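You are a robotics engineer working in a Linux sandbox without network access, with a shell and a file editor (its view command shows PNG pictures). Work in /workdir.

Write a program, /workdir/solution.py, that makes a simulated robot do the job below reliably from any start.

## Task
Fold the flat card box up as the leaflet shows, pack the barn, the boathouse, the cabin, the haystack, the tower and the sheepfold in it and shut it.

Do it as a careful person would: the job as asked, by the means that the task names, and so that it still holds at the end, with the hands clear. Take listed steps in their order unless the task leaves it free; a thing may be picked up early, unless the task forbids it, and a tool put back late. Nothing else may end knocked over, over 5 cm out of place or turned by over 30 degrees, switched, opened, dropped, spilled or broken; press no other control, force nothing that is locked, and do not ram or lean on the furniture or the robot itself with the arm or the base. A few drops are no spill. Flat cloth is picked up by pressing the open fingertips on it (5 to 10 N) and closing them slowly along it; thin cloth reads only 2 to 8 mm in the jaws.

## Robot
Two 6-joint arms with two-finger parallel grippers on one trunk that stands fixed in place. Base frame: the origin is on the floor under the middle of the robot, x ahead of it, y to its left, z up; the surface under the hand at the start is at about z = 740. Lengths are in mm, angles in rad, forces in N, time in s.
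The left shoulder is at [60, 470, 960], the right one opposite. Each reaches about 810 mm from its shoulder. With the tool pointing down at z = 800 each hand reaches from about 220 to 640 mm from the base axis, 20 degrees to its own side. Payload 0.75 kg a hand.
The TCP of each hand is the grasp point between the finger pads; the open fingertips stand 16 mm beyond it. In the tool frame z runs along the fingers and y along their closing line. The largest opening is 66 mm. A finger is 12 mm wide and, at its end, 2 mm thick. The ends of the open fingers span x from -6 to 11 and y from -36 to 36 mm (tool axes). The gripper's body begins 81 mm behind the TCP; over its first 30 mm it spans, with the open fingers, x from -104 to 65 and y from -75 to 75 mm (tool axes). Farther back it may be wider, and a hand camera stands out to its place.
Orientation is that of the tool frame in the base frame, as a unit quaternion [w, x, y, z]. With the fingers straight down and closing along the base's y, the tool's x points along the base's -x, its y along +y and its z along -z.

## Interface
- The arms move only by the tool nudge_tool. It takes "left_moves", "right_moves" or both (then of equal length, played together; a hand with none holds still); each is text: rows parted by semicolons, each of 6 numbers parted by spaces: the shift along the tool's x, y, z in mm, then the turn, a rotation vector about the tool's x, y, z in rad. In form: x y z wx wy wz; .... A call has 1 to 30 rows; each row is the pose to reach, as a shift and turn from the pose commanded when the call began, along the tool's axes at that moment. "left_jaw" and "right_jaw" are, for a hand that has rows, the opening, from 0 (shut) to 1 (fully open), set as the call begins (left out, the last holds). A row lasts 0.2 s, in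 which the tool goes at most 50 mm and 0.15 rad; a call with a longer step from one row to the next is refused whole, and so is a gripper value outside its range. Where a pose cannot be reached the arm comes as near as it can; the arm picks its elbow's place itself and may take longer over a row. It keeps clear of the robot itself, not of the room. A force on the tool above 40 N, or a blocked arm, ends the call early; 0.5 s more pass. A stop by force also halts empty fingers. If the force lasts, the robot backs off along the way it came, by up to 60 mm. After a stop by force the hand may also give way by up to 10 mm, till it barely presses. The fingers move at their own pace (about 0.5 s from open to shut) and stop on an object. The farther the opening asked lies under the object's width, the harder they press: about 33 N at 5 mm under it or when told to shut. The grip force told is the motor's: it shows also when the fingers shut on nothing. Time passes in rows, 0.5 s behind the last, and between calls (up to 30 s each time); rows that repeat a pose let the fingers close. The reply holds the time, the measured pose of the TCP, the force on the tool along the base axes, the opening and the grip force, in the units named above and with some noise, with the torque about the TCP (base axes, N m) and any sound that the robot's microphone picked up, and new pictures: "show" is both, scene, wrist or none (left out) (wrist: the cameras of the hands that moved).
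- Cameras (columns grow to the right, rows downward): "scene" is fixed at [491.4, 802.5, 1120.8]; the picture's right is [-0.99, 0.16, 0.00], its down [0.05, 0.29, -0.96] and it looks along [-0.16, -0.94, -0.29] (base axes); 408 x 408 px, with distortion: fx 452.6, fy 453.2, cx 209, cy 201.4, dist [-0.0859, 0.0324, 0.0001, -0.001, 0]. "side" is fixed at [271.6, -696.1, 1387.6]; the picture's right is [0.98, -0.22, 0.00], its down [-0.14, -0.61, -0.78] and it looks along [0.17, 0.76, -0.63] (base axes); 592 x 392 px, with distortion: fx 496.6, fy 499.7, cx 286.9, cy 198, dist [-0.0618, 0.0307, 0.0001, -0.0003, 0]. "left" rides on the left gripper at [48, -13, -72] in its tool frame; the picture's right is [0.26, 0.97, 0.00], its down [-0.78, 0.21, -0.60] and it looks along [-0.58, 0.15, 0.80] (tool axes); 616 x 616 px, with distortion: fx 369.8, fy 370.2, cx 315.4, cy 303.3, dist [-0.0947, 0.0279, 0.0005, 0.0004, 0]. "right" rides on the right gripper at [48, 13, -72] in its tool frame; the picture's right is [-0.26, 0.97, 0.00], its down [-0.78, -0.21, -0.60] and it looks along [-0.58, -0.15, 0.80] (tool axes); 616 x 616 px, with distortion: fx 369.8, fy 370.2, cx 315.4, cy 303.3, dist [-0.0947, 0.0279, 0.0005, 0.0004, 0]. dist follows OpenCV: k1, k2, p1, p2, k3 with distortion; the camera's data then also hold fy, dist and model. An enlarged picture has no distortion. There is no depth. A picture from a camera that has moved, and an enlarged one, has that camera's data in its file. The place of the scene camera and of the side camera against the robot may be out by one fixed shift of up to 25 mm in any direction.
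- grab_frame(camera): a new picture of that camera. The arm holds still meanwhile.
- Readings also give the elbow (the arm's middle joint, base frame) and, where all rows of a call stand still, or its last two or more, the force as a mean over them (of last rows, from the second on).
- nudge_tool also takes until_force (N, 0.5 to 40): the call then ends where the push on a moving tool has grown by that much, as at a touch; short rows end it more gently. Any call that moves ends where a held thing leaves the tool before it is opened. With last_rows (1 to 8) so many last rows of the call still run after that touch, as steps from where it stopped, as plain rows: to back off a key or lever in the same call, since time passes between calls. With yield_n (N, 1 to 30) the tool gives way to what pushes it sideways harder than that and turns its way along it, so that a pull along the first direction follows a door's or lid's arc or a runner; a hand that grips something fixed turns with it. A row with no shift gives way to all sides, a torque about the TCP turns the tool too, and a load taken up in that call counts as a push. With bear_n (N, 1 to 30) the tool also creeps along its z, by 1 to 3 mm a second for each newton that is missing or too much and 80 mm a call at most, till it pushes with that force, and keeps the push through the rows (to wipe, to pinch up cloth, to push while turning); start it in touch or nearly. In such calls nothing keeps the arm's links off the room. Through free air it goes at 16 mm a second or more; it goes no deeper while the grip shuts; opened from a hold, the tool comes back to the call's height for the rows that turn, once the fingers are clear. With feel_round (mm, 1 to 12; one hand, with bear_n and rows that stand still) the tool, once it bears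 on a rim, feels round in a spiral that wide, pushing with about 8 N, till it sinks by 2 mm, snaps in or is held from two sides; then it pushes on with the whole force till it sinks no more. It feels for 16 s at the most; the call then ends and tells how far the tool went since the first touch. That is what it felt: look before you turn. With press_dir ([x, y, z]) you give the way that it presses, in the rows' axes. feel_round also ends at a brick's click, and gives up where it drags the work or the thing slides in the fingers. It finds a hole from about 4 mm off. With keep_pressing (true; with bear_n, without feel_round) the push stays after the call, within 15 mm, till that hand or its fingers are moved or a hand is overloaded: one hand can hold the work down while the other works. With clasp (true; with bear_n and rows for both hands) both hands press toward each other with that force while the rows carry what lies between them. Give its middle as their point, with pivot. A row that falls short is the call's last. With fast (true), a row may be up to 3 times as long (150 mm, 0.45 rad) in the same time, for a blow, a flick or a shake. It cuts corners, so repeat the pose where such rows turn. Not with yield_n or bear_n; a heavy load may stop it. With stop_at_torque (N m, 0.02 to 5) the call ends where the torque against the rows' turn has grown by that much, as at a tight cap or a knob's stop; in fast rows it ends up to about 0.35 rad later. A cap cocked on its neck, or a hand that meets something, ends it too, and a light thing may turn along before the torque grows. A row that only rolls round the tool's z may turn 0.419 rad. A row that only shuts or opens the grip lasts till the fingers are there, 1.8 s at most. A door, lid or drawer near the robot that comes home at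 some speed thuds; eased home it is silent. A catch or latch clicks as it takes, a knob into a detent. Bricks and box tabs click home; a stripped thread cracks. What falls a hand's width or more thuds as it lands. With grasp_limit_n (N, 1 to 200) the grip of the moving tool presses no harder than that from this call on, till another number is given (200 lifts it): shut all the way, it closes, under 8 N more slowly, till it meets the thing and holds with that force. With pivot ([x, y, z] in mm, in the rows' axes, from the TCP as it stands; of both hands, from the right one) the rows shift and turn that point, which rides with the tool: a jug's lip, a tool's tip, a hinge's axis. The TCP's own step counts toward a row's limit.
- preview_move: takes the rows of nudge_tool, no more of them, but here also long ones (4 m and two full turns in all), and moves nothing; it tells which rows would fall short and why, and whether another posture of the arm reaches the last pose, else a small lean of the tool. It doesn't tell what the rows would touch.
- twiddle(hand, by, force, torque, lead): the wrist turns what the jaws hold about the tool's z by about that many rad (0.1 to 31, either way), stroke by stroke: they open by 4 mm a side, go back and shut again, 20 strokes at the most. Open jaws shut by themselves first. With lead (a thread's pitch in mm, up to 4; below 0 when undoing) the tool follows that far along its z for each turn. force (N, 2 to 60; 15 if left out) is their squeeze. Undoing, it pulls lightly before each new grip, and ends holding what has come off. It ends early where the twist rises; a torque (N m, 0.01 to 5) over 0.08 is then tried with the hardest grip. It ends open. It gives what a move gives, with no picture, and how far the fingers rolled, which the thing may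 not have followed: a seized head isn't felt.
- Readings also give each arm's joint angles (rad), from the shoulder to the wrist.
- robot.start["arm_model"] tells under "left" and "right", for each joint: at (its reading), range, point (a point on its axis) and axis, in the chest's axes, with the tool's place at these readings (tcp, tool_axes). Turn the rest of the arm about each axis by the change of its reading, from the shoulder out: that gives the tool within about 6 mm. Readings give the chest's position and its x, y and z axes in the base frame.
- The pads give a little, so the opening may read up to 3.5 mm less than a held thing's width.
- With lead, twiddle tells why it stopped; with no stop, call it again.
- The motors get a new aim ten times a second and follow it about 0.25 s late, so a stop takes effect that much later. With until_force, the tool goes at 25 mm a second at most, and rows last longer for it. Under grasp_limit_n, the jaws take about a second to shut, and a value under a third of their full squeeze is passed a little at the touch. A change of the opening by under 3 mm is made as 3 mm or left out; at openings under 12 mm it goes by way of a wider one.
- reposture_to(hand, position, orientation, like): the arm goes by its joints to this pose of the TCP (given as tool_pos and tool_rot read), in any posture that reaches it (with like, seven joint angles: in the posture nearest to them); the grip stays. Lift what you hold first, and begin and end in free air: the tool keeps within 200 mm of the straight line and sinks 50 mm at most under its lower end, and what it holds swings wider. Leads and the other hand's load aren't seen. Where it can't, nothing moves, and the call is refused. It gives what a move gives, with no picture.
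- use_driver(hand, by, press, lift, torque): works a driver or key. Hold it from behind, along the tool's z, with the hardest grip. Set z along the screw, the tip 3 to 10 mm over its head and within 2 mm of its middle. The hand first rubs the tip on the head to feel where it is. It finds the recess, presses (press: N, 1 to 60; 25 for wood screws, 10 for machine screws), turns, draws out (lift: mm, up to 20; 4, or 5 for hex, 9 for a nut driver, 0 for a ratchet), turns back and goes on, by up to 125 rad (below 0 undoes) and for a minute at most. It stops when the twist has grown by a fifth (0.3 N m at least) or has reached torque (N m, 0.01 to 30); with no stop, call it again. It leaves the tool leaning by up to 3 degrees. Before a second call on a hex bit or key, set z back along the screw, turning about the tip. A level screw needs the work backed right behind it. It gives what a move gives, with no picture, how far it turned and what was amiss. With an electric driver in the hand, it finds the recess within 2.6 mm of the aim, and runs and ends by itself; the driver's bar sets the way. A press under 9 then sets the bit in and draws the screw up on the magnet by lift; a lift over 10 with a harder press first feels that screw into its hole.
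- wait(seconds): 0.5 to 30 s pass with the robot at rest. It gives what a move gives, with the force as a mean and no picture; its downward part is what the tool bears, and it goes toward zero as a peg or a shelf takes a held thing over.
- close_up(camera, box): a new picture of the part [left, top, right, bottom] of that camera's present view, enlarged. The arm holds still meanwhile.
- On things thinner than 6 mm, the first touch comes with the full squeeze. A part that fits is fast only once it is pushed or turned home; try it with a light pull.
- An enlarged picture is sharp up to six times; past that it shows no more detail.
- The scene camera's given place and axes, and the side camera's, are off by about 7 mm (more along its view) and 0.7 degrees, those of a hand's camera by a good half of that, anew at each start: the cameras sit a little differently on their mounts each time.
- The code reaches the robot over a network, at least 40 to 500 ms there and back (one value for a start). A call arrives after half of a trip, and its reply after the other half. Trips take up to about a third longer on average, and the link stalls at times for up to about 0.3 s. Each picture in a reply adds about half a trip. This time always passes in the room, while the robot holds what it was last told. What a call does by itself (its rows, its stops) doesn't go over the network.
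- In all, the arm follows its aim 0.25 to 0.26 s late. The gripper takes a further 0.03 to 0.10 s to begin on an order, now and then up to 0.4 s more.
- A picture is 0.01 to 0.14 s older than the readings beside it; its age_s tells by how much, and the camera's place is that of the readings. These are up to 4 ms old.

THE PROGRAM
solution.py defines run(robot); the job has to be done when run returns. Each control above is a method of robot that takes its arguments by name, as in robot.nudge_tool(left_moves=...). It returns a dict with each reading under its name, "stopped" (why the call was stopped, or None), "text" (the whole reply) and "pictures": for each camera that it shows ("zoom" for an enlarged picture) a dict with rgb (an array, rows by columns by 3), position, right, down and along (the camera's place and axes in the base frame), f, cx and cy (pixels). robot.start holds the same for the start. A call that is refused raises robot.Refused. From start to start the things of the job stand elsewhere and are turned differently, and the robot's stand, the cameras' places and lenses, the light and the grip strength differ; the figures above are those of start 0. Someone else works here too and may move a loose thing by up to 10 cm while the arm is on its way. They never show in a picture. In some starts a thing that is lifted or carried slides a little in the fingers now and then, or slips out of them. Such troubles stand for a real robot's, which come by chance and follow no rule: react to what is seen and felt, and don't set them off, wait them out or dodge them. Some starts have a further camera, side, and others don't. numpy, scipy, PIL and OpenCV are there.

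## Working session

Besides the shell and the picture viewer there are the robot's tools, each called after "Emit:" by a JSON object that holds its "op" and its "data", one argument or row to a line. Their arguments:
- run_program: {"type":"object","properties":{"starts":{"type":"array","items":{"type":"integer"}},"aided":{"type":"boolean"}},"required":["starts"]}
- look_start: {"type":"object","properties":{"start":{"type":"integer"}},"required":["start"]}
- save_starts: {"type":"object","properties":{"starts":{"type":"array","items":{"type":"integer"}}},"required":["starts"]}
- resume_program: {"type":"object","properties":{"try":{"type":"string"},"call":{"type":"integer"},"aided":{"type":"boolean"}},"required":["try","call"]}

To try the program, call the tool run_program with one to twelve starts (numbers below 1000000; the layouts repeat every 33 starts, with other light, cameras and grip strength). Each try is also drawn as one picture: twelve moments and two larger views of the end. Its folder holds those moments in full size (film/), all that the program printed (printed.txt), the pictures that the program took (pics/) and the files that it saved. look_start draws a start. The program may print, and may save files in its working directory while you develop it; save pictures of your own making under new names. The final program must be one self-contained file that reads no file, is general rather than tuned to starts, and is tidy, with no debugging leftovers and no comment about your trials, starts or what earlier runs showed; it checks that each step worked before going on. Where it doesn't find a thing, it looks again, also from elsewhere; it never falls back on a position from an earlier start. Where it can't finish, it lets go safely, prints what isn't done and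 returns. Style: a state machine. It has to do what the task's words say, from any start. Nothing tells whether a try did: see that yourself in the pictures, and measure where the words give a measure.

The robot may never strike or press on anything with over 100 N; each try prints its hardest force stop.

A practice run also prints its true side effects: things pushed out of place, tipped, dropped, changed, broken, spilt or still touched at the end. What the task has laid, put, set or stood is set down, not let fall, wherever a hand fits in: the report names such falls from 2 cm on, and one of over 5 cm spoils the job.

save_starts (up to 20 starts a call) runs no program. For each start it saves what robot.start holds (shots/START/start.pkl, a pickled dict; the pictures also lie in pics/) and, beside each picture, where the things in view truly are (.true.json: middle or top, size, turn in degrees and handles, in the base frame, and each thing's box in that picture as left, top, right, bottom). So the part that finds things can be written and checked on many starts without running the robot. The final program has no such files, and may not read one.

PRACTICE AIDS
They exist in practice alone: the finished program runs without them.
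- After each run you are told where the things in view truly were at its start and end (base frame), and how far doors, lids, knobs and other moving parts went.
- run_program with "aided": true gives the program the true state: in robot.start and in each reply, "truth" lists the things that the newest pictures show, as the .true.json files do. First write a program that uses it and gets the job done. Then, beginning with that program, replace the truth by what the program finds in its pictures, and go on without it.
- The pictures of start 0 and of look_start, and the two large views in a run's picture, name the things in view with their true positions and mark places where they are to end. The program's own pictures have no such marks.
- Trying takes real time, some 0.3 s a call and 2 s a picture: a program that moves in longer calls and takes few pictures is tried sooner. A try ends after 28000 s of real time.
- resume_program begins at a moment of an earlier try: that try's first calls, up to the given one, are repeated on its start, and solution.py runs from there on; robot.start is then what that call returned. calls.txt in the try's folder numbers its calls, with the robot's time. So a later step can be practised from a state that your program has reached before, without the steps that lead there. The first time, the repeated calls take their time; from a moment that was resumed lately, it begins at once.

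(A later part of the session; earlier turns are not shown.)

Emit:
{"op": "run_program", "data": {
  "starts": [132,133,134,135,139,196]
}}

```text
start 132: the program ran to its end; ended at 1072 s after 472 calls; force stops 0; side effects: none; picture: runs/080_start132/film.png
truly, at the start (base frame, mm): flat card box middle [306.0, -4.0, 741.0], turned 26.0 degrees; barn middle [461.0, 165.0, 752.0], turned 174.0 degrees; flat card box inside top [305.0, -3.0, 743.0], turned 26.0 degrees; boathouse middle [525.0, -130.0, 752.0], turned 114.0 degrees; cabin middle [565.0, 200.0, 751.0], turned 87.0 degrees; haystack middle [512.0, 82.0, 752.0], turned 174.0 degrees; tower middle [565.0, -45.0, 751.0], turned 71.0 degrees; sheepfold middle [441.0, -287.0, 748.0], turned 175.0 degrees; flat card box right back ear middle [356.0, 133.0, 741.0], turned to 0.0 degrees (shut 90.0, open 0.0); flat card box back wall middle [261.0, 87.0, 741.0], turned to -0.0 degrees (shut 90.0, open 0.0); flat card box wall top middle [363.0, -120.0, 741.0], turned to -0.0 degrees (shut 90.0, open 0.0); flat card box inner wall middle [375.0, -144.0, 741.0], turned to -0.0 degrees (shut 90.0, open 0.0); flat card box right side middle [401.0, 43.0, 741.0], turned to -0.0 degrees (shut 90.0, open 0.0); flat card box left front ear middle [256.0, -143.0, 741.0], turned to -0.0 degrees (shut 90.0, open 0.0); flat card box front wall middle [351.0, -95.0, 741.0], turned to -0.0 degrees (shut 90.0, open 0.0); flat card box right lid wing middle [302.0, 218.0, 741.0], turned to 0.0 degrees (shut 90.0, open 0.0)
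truly, at the end (base frame, mm): flat card box middle [340.0, -60.0, 741.0], turned 1.0 degrees; barn middle [296.0, -28.0, 755.0], turned 149.0 degrees; flat card box inside top [340.0, -58.0, 743.0], turned 1.0 degrees; boathouse middle [381.0, -31.0, 755.0], turned 36.0 degrees; haystack middle [383.0, -80.0, 755.0], turned -141.0 degrees; tower middle [338.0, -30.0, 754.0], turned 147.0 degrees; sheepfold middle [336.0, -84.0, 751.0], turned 129.0 degrees; flat card box wall top middle [341.0, -134.0, 790.0], turned to 93.0 degrees (shut 90.0, open 0.0); flat card box lid flap middle [340.0, -125.0, 770.0], turned to 86.9 degrees (shut 90.0, open 0.0); flat card box front wall middle [341.0, -137.0, 766.0], turned to 89.4 degrees (shut 90.0, open 0.0); flat card box inner wall middle [341.0, -130.0, 766.0], turned to 86.2 degrees (shut 90.0, open 0.0); flat card box left front ear middle [288.0, -134.0, 766.0], turned to 89.6 degrees (shut 90.0, open 0.0); flat card box lid middle [339.0, -53.0, 790.0], turned to 92.8 degrees (shut 90.0, open 0.0); flat card box right front ear middle [393.0, -133.0, 766.0], turned to 89.6 degrees (shut 90.0, open 0.0); flat card box back wall middle [338.0, 18.0, 766.0], turned to 87.5 degrees (shut 90.0, open 0.0); flat card box left back ear middle [285.0, 13.0, 766.0], turned to 89.4 degrees (shut 90.0, open 0.0)
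truly, parts that move: flat card box right back ear turns from 90 (shut) to 0 (open) degrees: 0 at the start, -78.2 to 153.5 on the way, 89.4 at the end; flat card box back wall turns from 90 (shut) to 0 (open) degrees: -0 at the start, -0.9 to 90.5 on the way, 87.5 at the end; flat card box wall top turns from 90 (shut) to 0 (open) degrees: -0 at the start, -0 to 97.7 on the way, 93 at the end; flat card box inner wall turns from 90 (shut) to 0 (open) degrees: -0 at the start, -0 to 109.1 on the way, 86.2 at the end; flat card box right side turns from 90 (shut) to 0 (open) degrees: -0 at the start, -0 to 160.8 on the way, 90.2 at the end; flat card box left front ear turns from 90 (shut) to 0 (open) degrees: -0 at the start, -71 to 146.4 on the way, 89.6 at the end; flat card box front wall turns from 90 (shut) to 0 (open) degrees: -0 at the start, -0.1 to 90.5 on the way, 89.4 at the end; flat card box right lid wing turns from 90 (shut) to 0 (open) degrees: 0 at the start, 0 to 164.2 on the way, 94.5 at the end
The box is folded, packed and shut.

start 133: the program ran to its end; ended at 1219 s after 475 calls; force stops 0; side effects: none; picture: runs/080_start133/film.png
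truly, at the start (base frame, mm): flat card box middle [283.0, -18.0, 741.0], turned -8.0 degrees; barn middle [558.0, 182.0, 752.0], turned -37.0 degrees; flat card box inside top [283.0, -17.0, 743.0], turned -8.0 degrees; boathouse middle [518.0, -107.0, 752.0], turned -54.0 degrees; cabin middle [563.0, -70.0, 751.0], turned -85.0 degrees; haystack middle [570.0, -187.0, 752.0], turned 146.0 degrees; tower middle [553.0, -297.0, 751.0], turned -67.0 degrees; sheepfold middle [525.0, 77.0, 748.0], turned 80.0 degrees; flat card box back wall middle [297.0, 82.0, 741.0], turned to -0.0 degrees (shut 90.0, open 0.0); flat card box lid middle [310.0, 177.0, 741.0], turned to -0.0 degrees (shut 90.0, open 0.0); flat card box right back ear middle [402.0, 67.0, 741.0], turned to 0.0 degrees (shut 90.0, open 0.0); flat card box right lid wing middle [405.0, 167.0, 741.0], turned to 0.0 degrees (shut 90.0, open 0.0); flat card box left lid wing middle [216.0, 193.0, 741.0], turned to 0.0 degrees (shut 90.0, open 0.0); flat card box left back ear middle [192.0, 96.0, 741.0], turned to 0.0 degrees (shut 90.0, open 0.0); flat card box lid flap middle [323.0, 267.0, 741.0], turned to -0.0 degrees (shut 90.0, open 0.0); flat card box right front ear middle [374.0, -135.0, 741.0], turned to -0.0 degrees (shut 90.0, open 0.0)
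truly, at the end (base frame, mm): flat card box middle [351.0, -52.0, 741.0], turned 1.0 degrees; barn middle [305.0, -73.0, 755.0], turned -6.0 degrees; flat card box inside top [351.0, -50.0, 743.0], turned 1.0 degrees; tower middle [393.0, -75.0, 754.0], turned -37.0 degrees; sheepfold middle [309.0, -24.0, 751.0], turned -29.0 degrees; flat card box wall top middle [352.0, -126.0, 790.0], turned to 92.4 degrees (shut 90.0, open 0.0); flat card box lid flap middle [351.0, -117.0, 770.0], turned to 86.8 degrees (shut 90.0, open 0.0); flat card box front wall middle [352.0, -129.0, 766.0], turned to 89.4 degrees (shut 90.0, open 0.0); flat card box left front ear middle [300.0, -126.0, 766.0], turned to 89.6 degrees (shut 90.0, open 0.0); flat card box inner wall middle [352.0, -122.0, 766.0], turned to 86.7 degrees (shut 90.0, open 0.0); flat card box lid middle [350.0, -45.0, 790.0], turned to 92.8 degrees (shut 90.0, open 0.0); flat card box right front ear middle [404.0, -125.0, 766.0], turned to 89.6 degrees (shut 90.0, open 0.0); flat card box back wall middle [350.0, 25.0, 766.0], turned to 87.5 degrees (shut 90.0, open 0.0); flat card box left back ear middle [296.0, 21.0, 766.0], turned to 89.5 degrees (shut 90.0, open 0.0); flat card box left lid wing middle [275.0, -49.0, 771.0], turned to 93.5 degrees (shut 90.0, open 0.0); flat card box left side middle [269.0, -53.0, 766.0], turned to 90.4 degrees (shut 90.0, open 0.0)
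truly, parts that move: flat card box back wall turns from 90 (shut) to 0 (open) degrees: -0 at the start, -0.8 to 90.5 on the way, 87.5 at the end; flat card box lid turns from 90 (shut) to 0 (open) degrees: -0 at the start, -4.1 to 92.9 on the way, 92.8 at the end; flat card box right back ear turns from 90 (shut) to 0 (open) degrees: 0 at the start, -78.8 to 154.2 on the way, 89.5 at the end; flat card box right lid wing turns from 90 (shut) to 0 (open) degrees: 0 at the start, 0 to 162.2 on the way, 95.4 at the end; flat card box left lid wing turns from 90 (shut) to 0 (open) degrees: 0 at the start, -0.2 to 158.3 on the way, 93.5 at the end; flat card box left back ear turns from 90 (shut) to 0 (open) degrees: 0 at the start, -68.1 to 157.4 on the way, 89.5 at the end; flat card box lid flap turns from 90 (shut) to 0 (open) degrees: -0 at the start, -13 to 109.5 on the way, 86.8 at the end; flat card box right front ear turns from 90 (shut) to 0 (open) degrees: -0 at the start, -78.8 to 146.4 on the way, 89.6 at the end
The box is folded, packed and shut.

start 134: the program ran to its end; ended at 1064 s after 453 calls; force stops 0; side effects: none; picture: runs/080_start134/film.png
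truly, at the start (base frame, mm): flat card box middle [300.0, -103.0, 741.0], turned 27.0 degrees; barn middle [482.0, 13.0, 752.0], turned -140.0 degrees; flat card box inside top [300.0, -102.0, 743.0], turned 27.0 degrees; boathouse middle [505.0, -132.0, 752.0], turned 101.0 degrees; cabin middle [502.0, 115.0, 751.0], turned -158.0 degrees; haystack middle [423.0, 57.0, 752.0], turned -29.0 degrees; tower middle [511.0, -251.0, 751.0], turned -24.0 degrees; sheepfold middle [450.0, -269.0, 748.0], turned 2.0 degrees; flat card box wall top middle [358.0, -219.0, 741.0], turned to -0.0 degrees (shut 90.0, open 0.0); flat card box front wall middle [346.0, -194.0, 741.0], turned to -0.0 degrees (shut 90.0, open 0.0); flat card box inner wall middle [370.0, -243.0, 741.0], turned to -0.0 degrees (shut 90.0, open 0.0); flat card box right front ear middle [441.0, -147.0, 741.0], turned to -0.0 degrees (shut 90.0, open 0.0); flat card box left front ear middle [251.0, -242.0, 741.0], turned to -0.0 degrees (shut 90.0, open 0.0); flat card box right side middle [395.0, -56.0, 741.0], turned to -0.0 degrees (shut 90.0, open 0.0); flat card box left side middle [205.0, -151.0, 741.0], turned to -0.0 degrees (shut 90.0, open 0.0); green lead middle [323.0, -408.0, 742.0]
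truly, at the end (base frame, mm): flat card box middle [346.0, -73.0, 741.0], turned 0.0 degrees; barn middle [346.0, -93.0, 755.0], turned -117.0 degrees; flat card box inside top [346.0, -71.0, 743.0], turned 0.0 degrees; boathouse middle [303.0, -46.0, 755.0], turned 147.0 degrees; cabin middle [390.0, -41.0, 754.0], turned 177.0 degrees; haystack middle [345.0, -42.0, 755.0], turned 93.0 degrees; tower middle [399.0, -89.0, 754.0], turned -27.0 degrees; sheepfold middle [299.0, -96.0, 751.0], turned -60.0 degrees; flat card box wall top middle [347.0, -146.0, 790.0], turned to 92.9 degrees (shut 90.0, open 0.0); flat card box front wall middle [347.0, -150.0, 766.0], turned to 89.4 degrees (shut 90.0, open 0.0); flat card box left front ear middle [295.0, -147.0, 766.0], turned to 89.6 degrees (shut 90.0, open 0.0); flat card box lid flap middle [347.0, -138.0, 767.0], turned to 85.9 degrees (shut 90.0, open 0.0); flat card box inner wall middle [347.0, -142.0, 766.0], turned to 86.3 degrees (shut 90.0, open 0.0); flat card box lid middle [346.0, -66.0, 789.0], turned to 93.8 degrees (shut 90.0, open 0.0); flat card box right front ear middle [399.0, -146.0, 766.0], turned to 89.6 degrees (shut 90.0, open 0.0); flat card box back wall middle [346.0, 5.0, 766.0], turned to 87.5 degrees (shut 90.0, open 0.0)
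truly, parts that move: flat card box wall top turns from 90 (shut) to 0 (open) degrees: -0 at the start, -0 to 98.3 on the way, 92.9 at the end; flat card box front wall turns from 90 (shut) to 0 (open) degrees: -0 at the start, -0.5 to 90.5 on the way, 89.4 at the end; flat card box inner wall turns from 90 (shut) to 0 (open) degrees: -0 at the start, -0 to 109.2 on the way, 86.3 at the end; flat card box right front ear turns from 90 (shut) to 0 (open) degrees: -0 at the start, -78.8 to 144.8 on the way, 89.6 at the end; flat card box left front ear turns from 90 (shut) to 0 (open) degrees: -0 at the start, -75.6 to 144.3 on the way, 89.6 at the end; flat card box right side turns from 90 (shut) to 0 (open) degrees: -0 at the start, -0 to 160.9 on the way, 90.3 at the end; flat card box left side turns from 90 (shut) to 0 (open) degrees: -0 at the start, -0 to 159.9 on the way, 90.1 at the end; flat card box right lid wing turns from 90 (shut) to 0 (open) degrees: 0 at the start, 0 to 160.9 on the way, 95 at the end
The box is folded, packed and shut.

start 135: the program ran to its end; ended at 1077 s after 459 calls; force stops 0; side effects: none; picture: runs/080_start135/film.png
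truly, at the start (base frame, mm): flat card box middle [288.0, -17.0, 741.0], turned 29.0 degrees; barn middle [522.0, 102.0, 752.0], turned -93.0 degrees; flat card box inside top [287.0, -15.0, 743.0], turned 29.0 degrees; boathouse middle [436.0, -226.0, 752.0], turned 1.0 degrees; cabin middle [404.0, 199.0, 751.0], turned -170.0 degrees; haystack middle [550.0, -153.0, 752.0], turned 70.0 degrees; tower middle [574.0, 35.0, 751.0], turned 166.0 degrees; sheepfold middle [552.0, -34.0, 748.0], turned -15.0 degrees; flat card box inner wall middle [363.0, -154.0, 741.0], turned to -0.0 degrees (shut 90.0, open 0.0); flat card box wall top middle [350.0, -130.0, 741.0], turned to -0.0 degrees (shut 90.0, open 0.0); flat card box front wall middle [337.0, -106.0, 741.0], turned to -0.0 degrees (shut 90.0, open 0.0); flat card box left front ear middle [244.0, -157.0, 741.0], turned to -0.0 degrees (shut 90.0, open 0.0); flat card box right front ear middle [430.0, -56.0, 741.0], turned to -0.0 degrees (shut 90.0, open 0.0); flat card box right back ear middle [333.0, 123.0, 741.0], turned to 0.0 degrees (shut 90.0, open 0.0); flat card box right lid wing middle [276.0, 205.0, 741.0], turned to 0.0 degrees (shut 90.0, open 0.0); green lead middle [323.0, -408.0, 742.0]
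truly, at the end (base frame, mm): flat card box middle [339.0, -68.0, 741.0], turned 0.0 degrees; barn middle [296.0, -86.0, 755.0], turned -122.0 degrees; flat card box inside top [339.0, -66.0, 743.0], turned 0.0 degrees; boathouse middle [384.0, -92.0, 755.0], turned -20.0 degrees; cabin middle [294.0, -37.0, 754.0], turned 154.0 degrees; haystack middle [380.0, -41.0, 755.0], turned 9.0 degrees; tower middle [339.0, -89.0, 754.0], turned 123.0 degrees; sheepfold middle [337.0, -40.0, 751.0], turned -44.0 degrees; flat card box wall top middle [339.0, -141.0, 790.0], turned to 92.5 degrees (shut 90.0, open 0.0); flat card box lid flap middle [339.0, -133.0, 770.0], turned to 86.8 degrees (shut 90.0, open 0.0); flat card box front wall middle [339.0, -145.0, 766.0], turned to 89.4 degrees (shut 90.0, open 0.0); flat card box inner wall middle [339.0, -137.0, 766.0], turned to 86.7 degrees (shut 90.0, open 0.0); flat card box left front ear middle [287.0, -141.0, 766.0], turned to 89.6 degrees (shut 90.0, open 0.0); flat card box lid middle [339.0, -61.0, 790.0], turned to 92.8 degrees (shut 90.0, open 0.0); flat card box right front ear middle [391.0, -141.0, 766.0], turned to 89.6 degrees (shut 90.0, open 0.0); flat card box back wall middle [339.0, 10.0, 766.0], turned to 87.5 degrees (shut 90.0, open 0.0)
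truly, parts that move: flat card box inner wall turns from 90 (shut) to 0 (open) degrees: -0 at the start, -0 to 111.8 on the way, 86.7 at the end; flat card box wall top turns from 90 (shut) to 0 (open) degrees: -0 at the start, -0 to 98.3 on the way, 92.5 at the end; flat card box front wall turns from 90 (shut) to 0 (open) degrees: -0 at the start, -0.3 to 90.6 on the way, 89.4 at the end; flat card box left front ear turns from 90 (shut) to 0 (open) degrees: -0 at the start, -73.1 to 145.9 on the way, 89.6 at the end; flat card box right front ear turns from 90 (shut) to 0 (open) degrees: -0 at the start, -78.5 to 147.2 on the way, 89.6 at the end; flat card box right back ear turns from 90 (shut) to 0 (open) degrees: 0 at the start, -78.4 to 154.6 on the way, 89.5 at the end; flat card box right lid wing turns from 90 (shut) to 0 (open) degrees: 0 at the start, 0 to 160.8 on the way, 94.5 at the end; flat card box back wall turns from 90 (shut) to 0 (open) degrees: -0 at the start, -0.8 to 90.5 on the way, 87.5 at the end
The box is folded, packed and shut.

start 139: the program ran to its end; ended at 1037 s after 437 calls; force stops 0; side effects: none; picture: runs/080_start139/film.png
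truly, at the start (base frame, mm): flat card box middle [285.0, -17.0, 741.0], turned -5.0 degrees; barn middle [497.0, 33.0, 752.0], turned 27.0 degrees; flat card box inside top [285.0, -15.0, 743.0], turned -5.0 degrees; boathouse middle [493.0, 156.0, 752.0], turned 167.0 degrees; cabin middle [557.0, -228.0, 751.0], turned 50.0 degrees; haystack middle [506.0, -140.0, 752.0], turned -98.0 degrees; tower middle [409.0, -296.0, 751.0], turned 42.0 degrees; sheepfold middle [580.0, -77.0, 748.0], turned -57.0 degrees; flat card box back wall middle [294.0, 84.0, 741.0], turned to -0.0 degrees (shut 90.0, open 0.0); flat card box right back ear middle [400.0, 73.0, 741.0], turned to 0.0 degrees (shut 90.0, open 0.0); flat card box lid middle [303.0, 179.0, 741.0], turned to -0.0 degrees (shut 90.0, open 0.0); flat card box right lid wing middle [399.0, 174.0, 741.0], turned to 0.0 degrees (shut 90.0, open 0.0); flat card box right side middle [391.0, -27.0, 741.0], turned to -0.0 degrees (shut 90.0, open 0.0); flat card box left back ear middle [189.0, 93.0, 741.0], turned to 0.0 degrees (shut 90.0, open 0.0); flat card box left lid wing middle [208.0, 191.0, 741.0], turned to 0.0 degrees (shut 90.0, open 0.0); flat card box lid flap middle [311.0, 270.0, 741.0], turned to -0.0 degrees (shut 90.0, open 0.0)
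truly, at the end (base frame, mm): flat card box middle [338.0, -57.0, 741.0], turned -1.0 degrees; barn middle [338.0, -77.0, 755.0], turned 44.0 degrees; flat card box inside top [338.0, -55.0, 743.0], turned -1.0 degrees; boathouse middle [292.0, -24.0, 755.0], turned 149.0 degrees; cabin middle [294.0, -78.0, 754.0], turned 20.0 degrees; tower middle [382.0, -78.0, 754.0], turned 130.0 degrees; sheepfold middle [339.0, -28.0, 751.0], turned -57.0 degrees; flat card box wall top middle [337.0, -130.0, 790.0], turned to 92.5 degrees (shut 90.0, open 0.0); flat card box lid flap middle [337.0, -122.0, 770.0], turned to 86.8 degrees (shut 90.0, open 0.0); flat card box front wall middle [337.0, -134.0, 766.0], turned to 89.4 degrees (shut 90.0, open 0.0); flat card box left front ear middle [285.0, -130.0, 766.0], turned to 89.6 degrees (shut 90.0, open 0.0); flat card box inner wall middle [337.0, -127.0, 766.0], turned to 86.6 degrees (shut 90.0, open 0.0); flat card box lid middle [338.0, -50.0, 790.0], turned to 92.8 degrees (shut 90.0, open 0.0); flat card box right front ear middle [389.0, -131.0, 766.0], turned to 89.6 degrees (shut 90.0, open 0.0); flat card box back wall middle [339.0, 21.0, 766.0], turned to 87.4 degrees (shut 90.0, open 0.0); flat card box left back ear middle [285.0, 17.0, 766.0], turned to 89.4 degrees (shut 90.0, open 0.0)
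truly, parts that move: flat card box back wall turns from 90 (shut) to 0 (open) degrees: -0 at the start, -1 to 90.5 on the way, 87.4 at the end; flat card box right back ear turns from 90 (shut) to 0 (open) degrees: 0 at the start, -78.7 to 153.7 on the way, 89.4 at the end; flat card box lid turns from 90 (shut) to 0 (open) degrees: -0 at the start, -4.4 to 92.9 on the way, 92.8 at the end; flat card box right lid wing turns from 90 (shut) to 0 (open) degrees: 0 at the start, 0 to 163.3 on the way, 93.3 at the end; flat card box right side turns from 90 (shut) to 0 (open) degrees: -0 at the start, -0 to 160.9 on the way, 90.3 at the end; flat card box left back ear turns from 90 (shut) to 0 (open) degrees: 0 at the start, -76 to 158.2 on the way, 89.4 at the end; flat card box left lid wing turns from 90 (shut) to 0 (open) degrees: 0 at the start, -0.1 to 158.3 on the way, 94.4 at the end; flat card box lid flap turns from 90 (shut) to 0 (open) degrees: -0 at the start, -12.8 to 107.6 on the way, 86.8 at the end
The box is folded, packed and shut.

start 196: the program ran to its end; ended at 1035 s after 430 calls; force stops 0; side effects: none; picture: runs/080_start196/film.png
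truly, at the start (base frame, mm): flat card box middle [326.0, 25.0, 741.0], turned 21.0 degrees; barn middle [531.0, 36.0, 752.0], turned -59.0 degrees; flat card box inside top [326.0, 27.0, 743.0], turned 21.0 degrees; boathouse middle [588.0, -58.0, 752.0], turned -177.0 degrees; cabin middle [464.0, -194.0, 751.0], turned 154.0 degrees; haystack middle [590.0, 100.0, 752.0], turned 171.0 degrees; tower middle [482.0, 128.0, 751.0], turned 116.0 degrees; sheepfold middle [479.0, -334.0, 748.0], turned 86.0 degrees; flat card box inner wall middle [384.0, -121.0, 741.0], turned to -0.0 degrees (shut 90.0, open 0.0); flat card box wall top middle [374.0, -95.0, 741.0], turned to -0.0 degrees (shut 90.0, open 0.0); flat card box left front ear middle [265.0, -109.0, 741.0], turned to -0.0 degrees (shut 90.0, open 0.0); flat card box front wall middle [363.0, -69.0, 741.0], turned to -0.0 degrees (shut 90.0, open 0.0); flat card box back wall middle [289.0, 119.0, 741.0], turned to -0.0 degrees (shut 90.0, open 0.0); flat card box right back ear middle [388.0, 158.0, 741.0], turned to 0.0 degrees (shut 90.0, open 0.0); flat card box left side middle [227.0, -14.0, 741.0], turned to -0.0 degrees (shut 90.0, open 0.0); flat card box lid middle [254.0, 209.0, 741.0], turned to -0.0 degrees (shut 90.0, open 0.0)
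truly, at the end (base frame, mm): flat card box middle [343.0, -59.0, 741.0], turned -1.0 degrees; barn middle [300.0, -29.0, 755.0], turned 166.0 degrees; flat card box inside top [343.0, -57.0, 743.0], turned -1.0 degrees; boathouse middle [340.0, -33.0, 755.0], turned -145.0 degrees; cabin middle [298.0, -82.0, 754.0], turned 179.0 degrees; haystack middle [344.0, -80.0, 755.0], turned -174.0 degrees; tower middle [383.0, -27.0, 754.0], turned -165.0 degrees; sheepfold middle [387.0, -83.0, 751.0], turned 145.0 degrees; flat card box wall top middle [342.0, -133.0, 790.0], turned to 92.4 degrees (shut 90.0, open 0.0); flat card box lid flap middle [342.0, -124.0, 770.0], turned to 86.9 degrees (shut 90.0, open 0.0); flat card box front wall middle [342.0, -136.0, 766.0], turned to 89.4 degrees (shut 90.0, open 0.0); flat card box inner wall middle [342.0, -129.0, 766.0], turned to 86.8 degrees (shut 90.0, open 0.0); flat card box left front ear middle [290.0, -132.0, 766.0], turned to 89.6 degrees (shut 90.0, open 0.0); flat card box lid middle [343.0, -52.0, 790.0], turned to 92.8 degrees (shut 90.0, open 0.0); flat card box right front ear middle [394.0, -133.0, 766.0], turned to 89.6 degrees (shut 90.0, open 0.0); flat card box left lid wing middle [267.0, -54.0, 772.0], turned to 94.5 degrees (shut 90.0, open 0.0)
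truly, parts that move: flat card box inner wall turns from 90 (shut) to 0 (open) degrees: -0 at the start, -0 to 109.6 on the way, 86.8 at the end; flat card box wall top turns from 90 (shut) to 0 (open) degrees: -0 at the start, -0 to 98.3 on the way, 92.4 at the end; flat card box left front ear turns from 90 (shut) to 0 (open) degrees: -0 at the start, -69.1 to 147.9 on the way, 89.6 at the end; flat card box front wall turns from 90 (shut) to 0 (open) degrees: -0 at the start, -0.7 to 90.5 on the way, 89.4 at the end; flat card box back wall turns from 90 (shut) to 0 (open) degrees: -0 at the start, -1 to 90.5 on the way, 87.4 at the end; flat card box right back ear turns from 90 (shut) to 0 (open) degrees: 0 at the start, -78.1 to 153.4 on the way, 89.4 at the end; flat card box left side turns from 90 (shut) to 0 (open) degrees: -0 at the start, -0 to 157.9 on the way, 90 at the end; flat card box lid turns from 90 (shut) to 0 (open) degrees: -0 at the start, -4.4 to 92.8 on the way, 92.8 at the end
The box is folded, packed and shut.
```

```bash
cd /workdir && cat > tools/ends.py <<'E'
"""last look before and after shutting for each try of a run:  ends.py 080"""
import sys,glob,cv2,numpy as np
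cols=[]
for d in sorted(glob.glob('/workdir/runs/%s_start*'%sys.argv[1])):
    fs=sorted(glob.glob(d+'/pics/*_right.png'),key=lambda f:int(f.split('/')[-1].split('_')[0]))[-2:]
    ims=[cv2.resize(cv2.imread(f)[0:320,230:560],None,fx=.75,fy=.75,interpolation=cv2.INTER_AREA) for f in fs]
    cv2.putText(ims[0],d.split('_')[-1],(3,230),0,.6,(0,255,0),2); cols.append(np.vstack(ims))
cv2.imwrite('/tmp/ends.png',np.hstack(cols))
E
python3 tools/ends.py 080
```

```text
(no output)
```

View /tmp/ends.png

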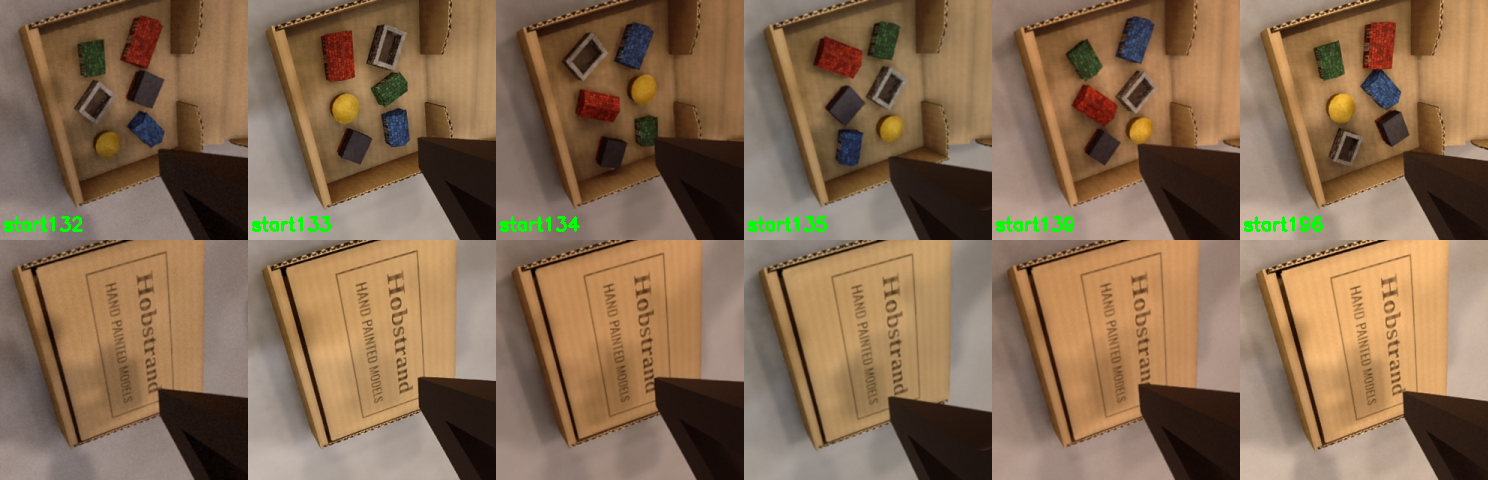

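Emit:
{"op": "run_program", "data": {
  "starts": [141,143,144,145,147,148]
}}

```text
start 141: the program ran to its end; ended at 1034 s after 460 calls; force stops 0; side effects: none; picture: runs/081_start141/film.png
truly, at the start (base frame, mm): flat card box middle [298.0, -15.0, 741.0], turned 39.0 degrees; barn middle [470.0, 194.0, 752.0], turned 65.0 degrees; flat card box inside top [297.0, -14.0, 743.0], turned 39.0 degrees; boathouse middle [546.0, 135.0, 752.0], turned 49.0 degrees; cabin middle [580.0, 222.0, 751.0], turned -22.0 degrees; haystack middle [574.0, 61.0, 752.0], turned -37.0 degrees; tower middle [460.0, 75.0, 751.0], turned -107.0 degrees; sheepfold middle [523.0, -94.0, 748.0], turned 98.0 degrees; flat card box front wall middle [362.0, -93.0, 741.0], turned to -0.0 degrees (shut 90.0, open 0.0); flat card box wall top middle [380.0, -115.0, 741.0], turned to -0.0 degrees (shut 90.0, open 0.0); flat card box inner wall middle [397.0, -136.0, 741.0], turned to -0.0 degrees (shut 90.0, open 0.0); flat card box left front ear middle [281.0, -161.0, 741.0], turned to -0.0 degrees (shut 90.0, open 0.0); flat card box right front ear middle [445.0, -27.0, 741.0], turned to -0.0 degrees (shut 90.0, open 0.0); flat card box left side middle [216.0, -82.0, 741.0], turned to 0.0 degrees (shut 90.0, open 0.0); flat card box right side middle [380.0, 52.0, 741.0], turned to -0.0 degrees (shut 90.0, open 0.0); flat card box back wall middle [234.0, 63.0, 741.0], turned to -0.0 degrees (shut 90.0, open 0.0)
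truly, at the end (base frame, mm): flat card box middle [343.0, -56.0, 741.0], turned 1.0 degrees; barn middle [296.0, -23.0, 755.0], turned -28.0 degrees; flat card box inside top [343.0, -54.0, 743.0], turned 1.0 degrees; boathouse middle [341.0, -24.0, 755.0], turned 64.0 degrees; cabin middle [386.0, -26.0, 754.0], turned 8.0 degrees; haystack middle [344.0, -75.0, 755.0], turned -22.0 degrees; tower middle [299.0, -76.0, 754.0], turned -129.0 degrees; sheepfold middle [383.0, -78.0, 751.0], turned -9.0 degrees; flat card box wall top middle [344.0, -129.0, 790.0], turned to 92.7 degrees (shut 90.0, open 0.0); flat card box lid flap middle [344.0, -121.0, 770.0], turned to 86.8 degrees (shut 90.0, open 0.0); flat card box front wall middle [344.0, -133.0, 766.0], turned to 89.4 degrees (shut 90.0, open 0.0); flat card box inner wall middle [344.0, -126.0, 766.0], turned to 86.4 degrees (shut 90.0, open 0.0); flat card box left front ear middle [292.0, -130.0, 766.0], turned to 89.6 degrees (shut 90.0, open 0.0); flat card box lid middle [343.0, -49.0, 790.0], turned to 92.9 degrees (shut 90.0, open 0.0); flat card box right front ear middle [396.0, -129.0, 766.0], turned to 89.6 degrees (shut 90.0, open 0.0); flat card box back wall middle [342.0, 22.0, 766.0], turned to 87.5 degrees (shut 90.0, open 0.0)
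truly, parts that move: flat card box front wall turns from 90 (shut) to 0 (open) degrees: -0 at the start, -0.6 to 90.5 on the way, 89.4 at the end; flat card box wall top turns from 90 (shut) to 0 (open) degrees: -0 at the start, -0 to 97.8 on the way, 92.7 at the end; flat card box inner wall turns from 90 (shut) to 0 (open) degrees: -0 at the start, -0 to 109.9 on the way, 86.4 at the end; flat card box left front ear turns from 90 (shut) to 0 (open) degrees: -0 at the start, -72.8 to 148.8 on the way, 89.6 at the end; flat card box right front ear turns from 90 (shut) to 0 (open) degrees: -0 at the start, -78.8 to 148 on the way, 89.6 at the end; flat card box left side turns from 90 (shut) to 0 (open) degrees: 0 at the start, 0 to 159.1 on the way, 90 at the end; flat card box right side turns from 90 (shut) to 0 (open) degrees: -0 at the start, -0 to 160.9 on the way, 90 at the end; flat card box back wall turns from 90 (shut) to 0 (open) degrees: -0 at the start, -1 to 90.5 on the way, 87.5 at the end
The box is folded, packed and shut.

start 143: the program ran to its end; ended at 1130 s after 487 calls; force stops 0; side effects: none; picture: runs/081_start143/film.png
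truly, at the start (base frame, mm): flat card box middle [415.0, -219.0, 741.0], turned 26.0 degrees; barn middle [478.0, 9.0, 752.0], turned -23.0 degrees; flat card box inside top [415.0, -218.0, 743.0], turned 26.0 degrees; boathouse middle [559.0, 49.0, 752.0], turned -120.0 degrees; cabin middle [443.0, 104.0, 751.0], turned -34.0 degrees; haystack middle [571.0, -49.0, 752.0], turned 80.0 degrees; tower middle [612.0, -276.0, 751.0], turned -8.0 degrees; sheepfold middle [614.0, -109.0, 748.0], turned -81.0 degrees; flat card box lid flap middle [287.0, 39.0, 741.0], turned to 0.0 degrees (shut 90.0, open 0.0); flat card box right lid wing middle [412.0, 3.0, 741.0], turned to 0.0 degrees (shut 90.0, open 0.0); flat card box lid middle [328.0, -43.0, 741.0], turned to 0.0 degrees (shut 90.0, open 0.0); flat card box left front ear middle [366.0, -358.0, 741.0], turned to -0.0 degrees (shut 90.0, open 0.0); flat card box front wall middle [460.0, -310.0, 741.0], turned to -0.0 degrees (shut 90.0, open 0.0); flat card box wall top middle [473.0, -335.0, 741.0], turned to -0.0 degrees (shut 90.0, open 0.0); flat card box left side middle [320.0, -267.0, 741.0], turned to -0.0 degrees (shut 90.0, open 0.0); flat card box inner wall middle [485.0, -360.0, 741.0], turned to 0.0 degrees (shut 90.0, open 0.0)
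truly, at the end (base frame, mm): flat card box middle [346.0, -74.0, 741.0], turned -2.0 degrees; barn middle [303.0, -94.0, 755.0], turned 130.0 degrees; flat card box inside top [346.0, -72.0, 743.0], turned -2.0 degrees; boathouse middle [347.0, -42.0, 755.0], turned -121.0 degrees; cabin middle [354.0, -80.0, 752.0], turned -44.0 degrees; haystack middle [389.0, -50.0, 755.0], turned 79.0 degrees; tower middle [390.0, -100.0, 754.0], turned -24.0 degrees; sheepfold middle [302.0, -42.0, 751.0], turned 52.0 degrees; flat card box wall top middle [343.0, -147.0, 790.0], turned to 92.5 degrees (shut 90.0, open 0.0); flat card box front wall middle [343.0, -151.0, 766.0], turned to 89.4 degrees (shut 90.0, open 0.0); flat card box inner wall middle [343.0, -143.0, 766.0], turned to 86.6 degrees (shut 90.0, open 0.0); flat card box left front ear middle [291.0, -146.0, 766.0], turned to 89.6 degrees (shut 90.0, open 0.0); flat card box lid flap middle [344.0, -139.0, 766.0], turned to 85.3 degrees (shut 90.0, open 0.0); flat card box lid middle [346.0, -67.0, 788.0], turned to 94.4 degrees (shut 90.0, open 0.0); flat card box right front ear middle [395.0, -149.0, 766.0], turned to 89.6 degrees (shut 90.0, open 0.0); flat card box back wall middle [348.0, 4.0, 766.0], turned to 87.6 degrees (shut 90.0, open 0.0)
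truly, parts that move: flat card box lid flap turns from 90 (shut) to 0 (open) degrees: 0 at the start, -12.1 to 106.7 on the way, 85.3 at the end; flat card box right lid wing turns from 90 (shut) to 0 (open) degrees: 0 at the start, 0 to 160.7 on the way, 90.4 at the end; flat card box lid turns from 90 (shut) to 0 (open) degrees: 0 at the start, -2.3 to 94.4 on the way, 94.4 at the end; flat card box left front ear turns from 90 (shut) to 0 (open) degrees: -0 at the start, -67.1 to 143.9 on the way, 89.6 at the end; flat card box front wall turns from 90 (shut) to 0 (open) degrees: -0 at the start, -0.1 to 90.5 on the way, 89.4 at the end; flat card box wall top turns from 90 (shut) to 0 (open) degrees: -0 at the start, -0 to 98.3 on the way, 92.5 at the end; flat card box left side turns from 90 (shut) to 0 (open) degrees: -0 at the start, -0 to 157.4 on the way, 90 at the end; flat card box inner wall turns from 90 (shut) to 0 (open) degrees: 0 at the start, 0 to 109.4 on the way, 86.6 at the end
The box is folded, packed and shut.

start 144: the program ran to its end; ended at 996 s after 440 calls; force stops 0; side effects: none; picture: runs/081_start144/film.png
truly, at the start (base frame, mm): flat card box middle [383.0, -34.0, 741.0], turned 3.0 degrees; barn middle [566.0, 57.0, 752.0], turned 108.0 degrees; flat card box inside top [383.0, -32.0, 743.0], turned 3.0 degrees; boathouse middle [581.0, -50.0, 752.0], turned 137.0 degrees; cabin middle [560.0, 119.0, 751.0], turned -20.0 degrees; haystack middle [566.0, 204.0, 752.0], turned 23.0 degrees; tower middle [548.0, -189.0, 751.0], turned -15.0 degrees; sheepfold middle [478.0, -300.0, 748.0], turned 115.0 degrees; flat card box left front ear middle [282.0, -141.0, 741.0], turned to -0.0 degrees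 (shut 90.0, open 0.0); flat card box front wall middle [388.0, -135.0, 741.0], turned to -0.0 degrees (shut 90.0, open 0.0); flat card box wall top middle [389.0, -163.0, 741.0], turned to -0.0 degrees (shut 90.0, open 0.0); flat card box inner wall middle [390.0, -190.0, 741.0], turned to 0.0 degrees (shut 90.0, open 0.0); flat card box left side middle [277.0, -39.0, 741.0], turned to -0.0 degrees (shut 90.0, open 0.0); flat card box left lid wing middle [277.0, 162.0, 741.0], turned to 0.0 degrees (shut 90.0, open 0.0); flat card box lid middle [373.0, 163.0, 741.0], turned to 0.0 degrees (shut 90.0, open 0.0); flat card box back wall middle [378.0, 67.0, 741.0], turned to -0.0 degrees (shut 90.0, open 0.0)
truly, at the end (base frame, mm): flat card box middle [342.0, -65.0, 741.0], turned 0.0 degrees; barn middle [340.0, -84.0, 755.0], turned 138.0 degrees; flat card box inside top [342.0, -63.0, 743.0], turned 0.0 degrees; boathouse middle [342.0, -38.0, 755.0], turned 123.0 degrees; cabin middle [294.0, -84.0, 754.0], turned -127.0 degrees; haystack middle [387.0, -32.0, 755.0], turned -52.0 degrees; tower middle [298.0, -39.0, 754.0], turned -33.0 degrees; sheepfold middle [389.0, -91.0, 751.0], turned 146.0 degrees; flat card box wall top middle [342.0, -139.0, 790.0], turned to 93.0 degrees (shut 90.0, open 0.0); flat card box lid flap middle [342.0, -130.0, 770.0], turned to 86.7 degrees (shut 90.0, open 0.0); flat card box front wall middle [342.0, -142.0, 766.0], turned to 89.4 degrees (shut 90.0, open 0.0); flat card box left front ear middle [290.0, -138.0, 766.0], turned to 89.6 degrees (shut 90.0, open 0.0); flat card box inner wall middle [342.0, -135.0, 766.0], turned to 86.1 degrees (shut 90.0, open 0.0); flat card box lid middle [342.0, -58.0, 790.0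], turned to 92.9 degrees (shut 90.0, open 0.0); flat card box right front ear middle [394.0, -139.0, 766.0], turned to 89.6 degrees (shut 90.0, open 0.0); flat card box back wall middle [342.0, 13.0, 766.0], turned to 87.4 degrees (shut 90.0, open 0.0)
truly, parts that move: flat card box left front ear turns from 90 (shut) to 0 (open) degrees: -0 at the start, -75.7 to 146.9 on the way, 89.6 at the end; flat card box front wall turns from 90 (shut) to 0 (open) degrees: -0 at the start, -0.4 to 90.6 on the way, 89.4 at the end; flat card box wall top turns from 90 (shut) to 0 (open) degrees: -0 at the start, -0 to 98 on the way, 93 at the end; flat card box inner wall turns from 90 (shut) to 0 (open) degrees: 0 at the start, 0 to 109.3 on the way, 86.1 at the end; flat card box left side turns from 90 (shut) to 0 (open) degrees: -0 at the start, -0 to 160 on the way, 90 at the end; flat card box left lid wing turns from 90 (shut) to 0 (open) degrees: 0 at the start, -0.5 to 162 on the way, 92.7 at the end; flat card box lid turns from 90 (shut) to 0 (open) degrees: 0 at the start, -2.6 to 92.9 on the way, 92.9 at the end; flat card box back wall turns from 90 (shut) to 0 (open) degrees: -0 at the start, -1 to 90.6 on the way, 87.4 at the end
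The box is folded, packed and shut.

start 145: the program ran to its end; ended at 1008 s after 431 calls; force stops 0; side effects: none; picture: runs/081_start145/film.png
truly, at the start (base frame, mm): flat card box middle [349.0, -4.0, 741.0], turned -11.0 degrees; barn middle [594.0, 213.0, 752.0], turned -130.0 degrees; flat card box inside top [349.0, -3.0, 743.0], turned -11.0 degrees; boathouse middle [590.0, -82.0, 752.0], turned -43.0 degrees; cabin middle [537.0, 254.0, 751.0], turned 68.0 degrees; haystack middle [539.0, -19.0, 752.0], turned 90.0 degrees; tower middle [588.0, 42.0, 751.0], turned -109.0 degrees; sheepfold middle [551.0, -194.0, 748.0], turned 98.0 degrees; flat card box right front ear middle [433.0, -125.0, 741.0], turned to -0.0 degrees (shut 90.0, open 0.0); flat card box wall top middle [324.0, -131.0, 741.0], turned to -0.0 degrees (shut 90.0, open 0.0); flat card box front wall middle [329.0, -104.0, 741.0], turned to -0.0 degrees (shut 90.0, open 0.0); flat card box inner wall middle [318.0, -158.0, 741.0], turned to 0.0 degrees (shut 90.0, open 0.0); flat card box right side middle [453.0, -25.0, 741.0], turned to -0.0 degrees (shut 90.0, open 0.0); green lead middle [373.0, -308.0, 742.0]; flat card box left front ear middle [225.0, -84.0, 741.0], turned to -0.0 degrees (shut 90.0, open 0.0); red lead middle [276.0, -308.0, 742.0]
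truly, at the end (base frame, mm): flat card box middle [337.0, -65.0, 741.0], turned 0.0 degrees; barn middle [335.0, -32.0, 755.0], turned -130.0 degrees; flat card box inside top [337.0, -64.0, 743.0], turned 0.0 degrees; boathouse middle [295.0, -85.0, 755.0], turned 123.0 degrees; cabin middle [292.0, -34.0, 754.0], turned -23.0 degrees; haystack middle [379.0, -36.0, 755.0], turned 74.0 degrees; tower middle [332.0, -84.0, 754.0], turned -108.0 degrees; sheepfold middle [379.0, -88.0, 751.0], turned 144.0 degrees; flat card box wall top middle [337.0, -139.0, 790.0], turned to 92.8 degrees (shut 90.0, open 0.0); flat card box lid flap middle [337.0, -131.0, 769.0], turned to 86.8 degrees (shut 90.0, open 0.0); flat card box front wall middle [337.0, -142.0, 766.0], turned to 89.4 degrees (shut 90.0, open 0.0); flat card box inner wall middle [337.0, -135.0, 766.0], turned to 86.4 degrees (shut 90.0, open 0.0); flat card box left front ear middle [284.0, -139.0, 766.0], turned to 89.6 degrees (shut 90.0, open 0.0); flat card box lid middle [337.0, -58.0, 790.0], turned to 92.9 degrees (shut 90.0, open 0.0); flat card box right front ear middle [389.0, -139.0, 766.0], turned to 89.6 degrees (shut 90.0, open 0.0); flat card box back wall middle [337.0, 12.0, 766.0], turned to 87.6 degrees (shut 90.0, open 0.0)
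truly, parts that move: flat card box right front ear turns from 90 (shut) to 0 (open) degrees: -0 at the start, -78.8 to 147.8 on the way, 89.6 at the end; flat card box wall top turns from 90 (shut) to 0 (open) degrees: -0 at the start, -0 to 98.3 on the way, 92.8 at the end; flat card box front wall turns from 90 (shut) to 0 (open) degrees: -0 at the start, -0.8 to 90.6 on the way, 89.4 at the end; flat card box inner wall turns from 90 (shut) to 0 (open) degrees: 0 at the start, 0 to 109.7 on the way, 86.4 at the end; flat card box right side turns from 90 (shut) to 0 (open) degrees: -0 at the start, -0 to 160.9 on the way, 90.2 at the end; flat card box left front ear turns from 90 (shut) to 0 (open) degrees: -0 at the start, -74.2 to 146.6 on the way, 89.6 at the end; flat card box left back ear turns from 90 (shut) to 0 (open) degrees: 0 at the start, -74.1 to 159.6 on the way, 90.9 at the end; flat card box back wall turns from 90 (shut) to 0 (open) degrees: -0 at the start, -0.1 to 90.5 on the way, 87.6 at the end
The box is folded, packed and shut.

start 147: the program ran to its end; ended at 1094 s after 470 calls; force stops 0; side effects: none; picture: runs/081_start147/film.png
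truly, at the start (base frame, mm): flat card box middle [325.0, -50.0, 741.0], turned -18.0 degrees; barn middle [559.0, 76.0, 752.0], turned 92.0 degrees; flat card box inside top [326.0, -48.0, 743.0], turned -18.0 degrees; boathouse middle [533.0, -132.0, 752.0], turned -86.0 degrees; cabin middle [544.0, 172.0, 751.0], turned 159.0 degrees; haystack middle [490.0, -193.0, 752.0], turned -154.0 degrees; tower middle [548.0, -14.0, 751.0], turned 27.0 degrees; sheepfold middle [492.0, -69.0, 748.0], turned -54.0 degrees; flat card box lid middle [388.0, 137.0, 741.0], turned to 0.0 degrees (shut 90.0, open 0.0); flat card box lid flap middle [417.0, 224.0, 741.0], turned to 0.0 degrees (shut 90.0, open 0.0); flat card box right front ear middle [394.0, -181.0, 741.0], turned to -0.0 degrees (shut 90.0, open 0.0); flat card box left lid wing middle [298.0, 170.0, 741.0], turned to 0.0 degrees (shut 90.0, open 0.0); flat card box right lid wing middle [479.0, 110.0, 741.0], turned to 0.0 degrees (shut 90.0, open 0.0); flat card box back wall middle [357.0, 46.0, 741.0], turned to -0.0 degrees (shut 90.0, open 0.0); flat card box inner wall middle [276.0, -198.0, 741.0], turned to 0.0 degrees (shut 90.0, open 0.0); flat card box wall top middle [284.0, -172.0, 741.0], turned to -0.0 degrees (shut 90.0, open 0.0)
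truly, at the end (base frame, mm): flat card box middle [342.0, -62.0, 741.0], turned -1.0 degrees; barn middle [338.0, -79.0, 755.0], turned 46.0 degrees; flat card box inside top [342.0, -61.0, 743.0], turned -1.0 degrees; boathouse middle [383.0, -36.0, 755.0], turned -144.0 degrees; cabin middle [296.0, -82.0, 754.0], turned 53.0 degrees; haystack middle [295.0, -32.0, 755.0], turned -127.0 degrees; tower middle [339.0, -38.0, 754.0], turned 29.0 degrees; sheepfold middle [382.0, -87.0, 751.0], turned -130.0 degrees; flat card box wall top middle [341.0, -136.0, 790.0], turned to 92.8 degrees (shut 90.0, open 0.0); flat card box lid flap middle [341.0, -128.0, 769.0], turned to 86.7 degrees (shut 90.0, open 0.0); flat card box front wall middle [341.0, -139.0, 766.0], turned to 89.4 degrees (shut 90.0, open 0.0); flat card box inner wall middle [341.0, -132.0, 766.0], turned to 86.3 degrees (shut 90.0, open 0.0); flat card box left front ear middle [289.0, -135.0, 766.0], turned to 89.6 degrees (shut 90.0, open 0.0); flat card box lid middle [342.0, -55.0, 790.0], turned to 93.0 degrees (shut 90.0, open 0.0); flat card box right front ear middle [393.0, -136.0, 766.0], turned to 89.6 degrees (shut 90.0, open 0.0); flat card box left lid wing middle [266.0, -57.0, 771.0], turned to 94.2 degrees (shut 90.0, open 0.0)
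truly, parts that move: flat card box lid turns from 90 (shut) to 0 (open) degrees: 0 at the start, -3.1 to 93 on the way, 93 at the end; flat card box lid flap turns from 90 (shut) to 0 (open) degrees: 0 at the start, -10.6 to 109.7 on the way, 86.7 at the end; flat card box right front ear turns from 90 (shut) to 0 (open) degrees: -0 at the start, -78.6 to 147.6 on the way, 89.6 at the end; flat card box left lid wing turns from 90 (shut) to 0 (open) degrees: 0 at the start, 0 to 161.4 on the way, 94.2 at the end; flat card box right lid wing turns from 90 (shut) to 0 (open) degrees: 0 at the start, 0 to 167.3 on the way, 95.6 at the end; flat card box back wall turns from 90 (shut) to 0 (open) degrees: -0 at the start, -0.4 to 90.6 on the way, 87.5 at the end; flat card box inner wall turns from 90 (shut) to 0 (open) degrees: 0 at the start, 0 to 110.2 on the way, 86.3 at the end; flat card box wall top turns from 90 (shut) to 0 (open) degrees: -0 at the start, -0 to 98.3 on the way, 92.8 at the end
The box is folded, packed and shut.

start 148: the program ran to its end; ended at 1005 s after 431 calls; force stops 0; side effects: none; picture: runs/081_start148/film.png
truly, at the start (base frame, mm): flat card box middle [313.0, -130.0, 741.0], turned 6.0 degrees; barn middle [528.0, 86.0, 752.0], turned -60.0 degrees; flat card box inside top [313.0, -128.0, 743.0], turned 6.0 degrees; boathouse middle [544.0, 207.0, 752.0], turned 174.0 degrees; cabin middle [532.0, 27.0, 751.0], turned 37.0 degrees; haystack middle [564.0, -88.0, 752.0], turned -17.0 degrees; tower middle [502.0, -115.0, 751.0], turned -40.0 degrees; sheepfold middle [474.0, -328.0, 748.0], turned 100.0 degrees; flat card box right lid wing middle [386.0, 80.0, 741.0], turned to 0.0 degrees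 (shut 90.0, open 0.0); flat card box lid middle [291.0, 66.0, 741.0], turned to 0.0 degrees (shut 90.0, open 0.0); flat card box lid flap middle [281.0, 157.0, 741.0], turned to 0.0 degrees (shut 90.0, open 0.0); flat card box back wall middle [302.0, -29.0, 741.0], turned to -0.0 degrees (shut 90.0, open 0.0); flat card box right back ear middle [407.0, -18.0, 741.0], turned to 0.0 degrees (shut 90.0, open 0.0); flat card box left lid wing middle [196.0, 59.0, 741.0], turned to 0.0 degrees (shut 90.0, open 0.0); flat card box front wall middle [324.0, -230.0, 741.0], turned to -0.0 degrees (shut 90.0, open 0.0); flat card box wall top middle [327.0, -258.0, 741.0], turned to -0.0 degrees (shut 90.0, open 0.0)
truly, at the end (base frame, mm): flat card box middle [337.0, -79.0, 741.0], turned -1.0 degrees; barn middle [379.0, -49.0, 755.0], turned -2.0 degrees; flat card box inside top [337.0, -77.0, 743.0], turned -1.0 degrees; boathouse middle [294.0, -48.0, 755.0], turned 174.0 degrees; cabin middle [334.0, -45.0, 754.0], turned 66.0 degrees; haystack middle [294.0, -101.0, 755.0], turned 177.0 degrees; tower middle [378.0, -100.0, 754.0], turned -119.0 degrees; sheepfold middle [337.0, -101.0, 751.0], turned 130.0 degrees; flat card box wall top middle [335.0, -152.0, 790.0], turned to 92.7 degrees (shut 90.0, open 0.0); flat card box lid flap middle [335.0, -144.0, 770.0], turned to 86.8 degrees (shut 90.0, open 0.0); flat card box front wall middle [335.0, -156.0, 766.0], turned to 89.4 degrees (shut 90.0, open 0.0); flat card box left front ear middle [283.0, -151.0, 766.0], turned to 89.6 degrees (shut 90.0, open 0.0); flat card box inner wall middle [335.0, -149.0, 766.0], turned to 86.5 degrees (shut 90.0, open 0.0); flat card box lid middle [337.0, -72.0,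 790.0], turned to 92.9 degrees (shut 90.0, open 0.0); flat card box right front ear middle [387.0, -153.0, 766.0], turned to 89.6 degrees (shut 90.0, open 0.0); flat card box back wall middle [338.0, -1.0, 766.0], turned to 87.5 degrees (shut 90.0, open 0.0)
truly, parts that move: flat card box right lid wing turns from 90 (shut) to 0 (open) degrees: 0 at the start, 0 to 159.9 on the way, 94.7 at the end; flat card box lid turns from 90 (shut) to 0 (open) degrees: 0 at the start, -4.1 to 92.9 on the way, 92.9 at the end; flat card box lid flap turns from 90 (shut) to 0 (open) degrees: 0 at the start, -11.4 to 108.2 on the way, 86.8 at the end; flat card box back wall turns from 90 (shut) to 0 (open) degrees: -0 at the start, -0.9 to 90.5 on the way, 87.5 at the end; flat card box right back ear turns from 90 (shut) to 0 (open) degrees: 0 at the start, -78.3 to 154 on the way, 89.4 at the end; flat card box left lid wing turns from 90 (shut) to 0 (open) degrees: 0 at the start, -0.7 to 159.8 on the way, 94.8 at the end; flat card box front wall turns from 90 (shut) to 0 (open) degrees: -0 at the start, -0.6 to 90.5 on the way, 89.4 at the end; flat card box wall top turns from 90 (shut) to 0 (open) degrees: -0 at the start, -0 to 98.3 on the way, 92.7 at the end
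The box is folded, packed and shut.
```

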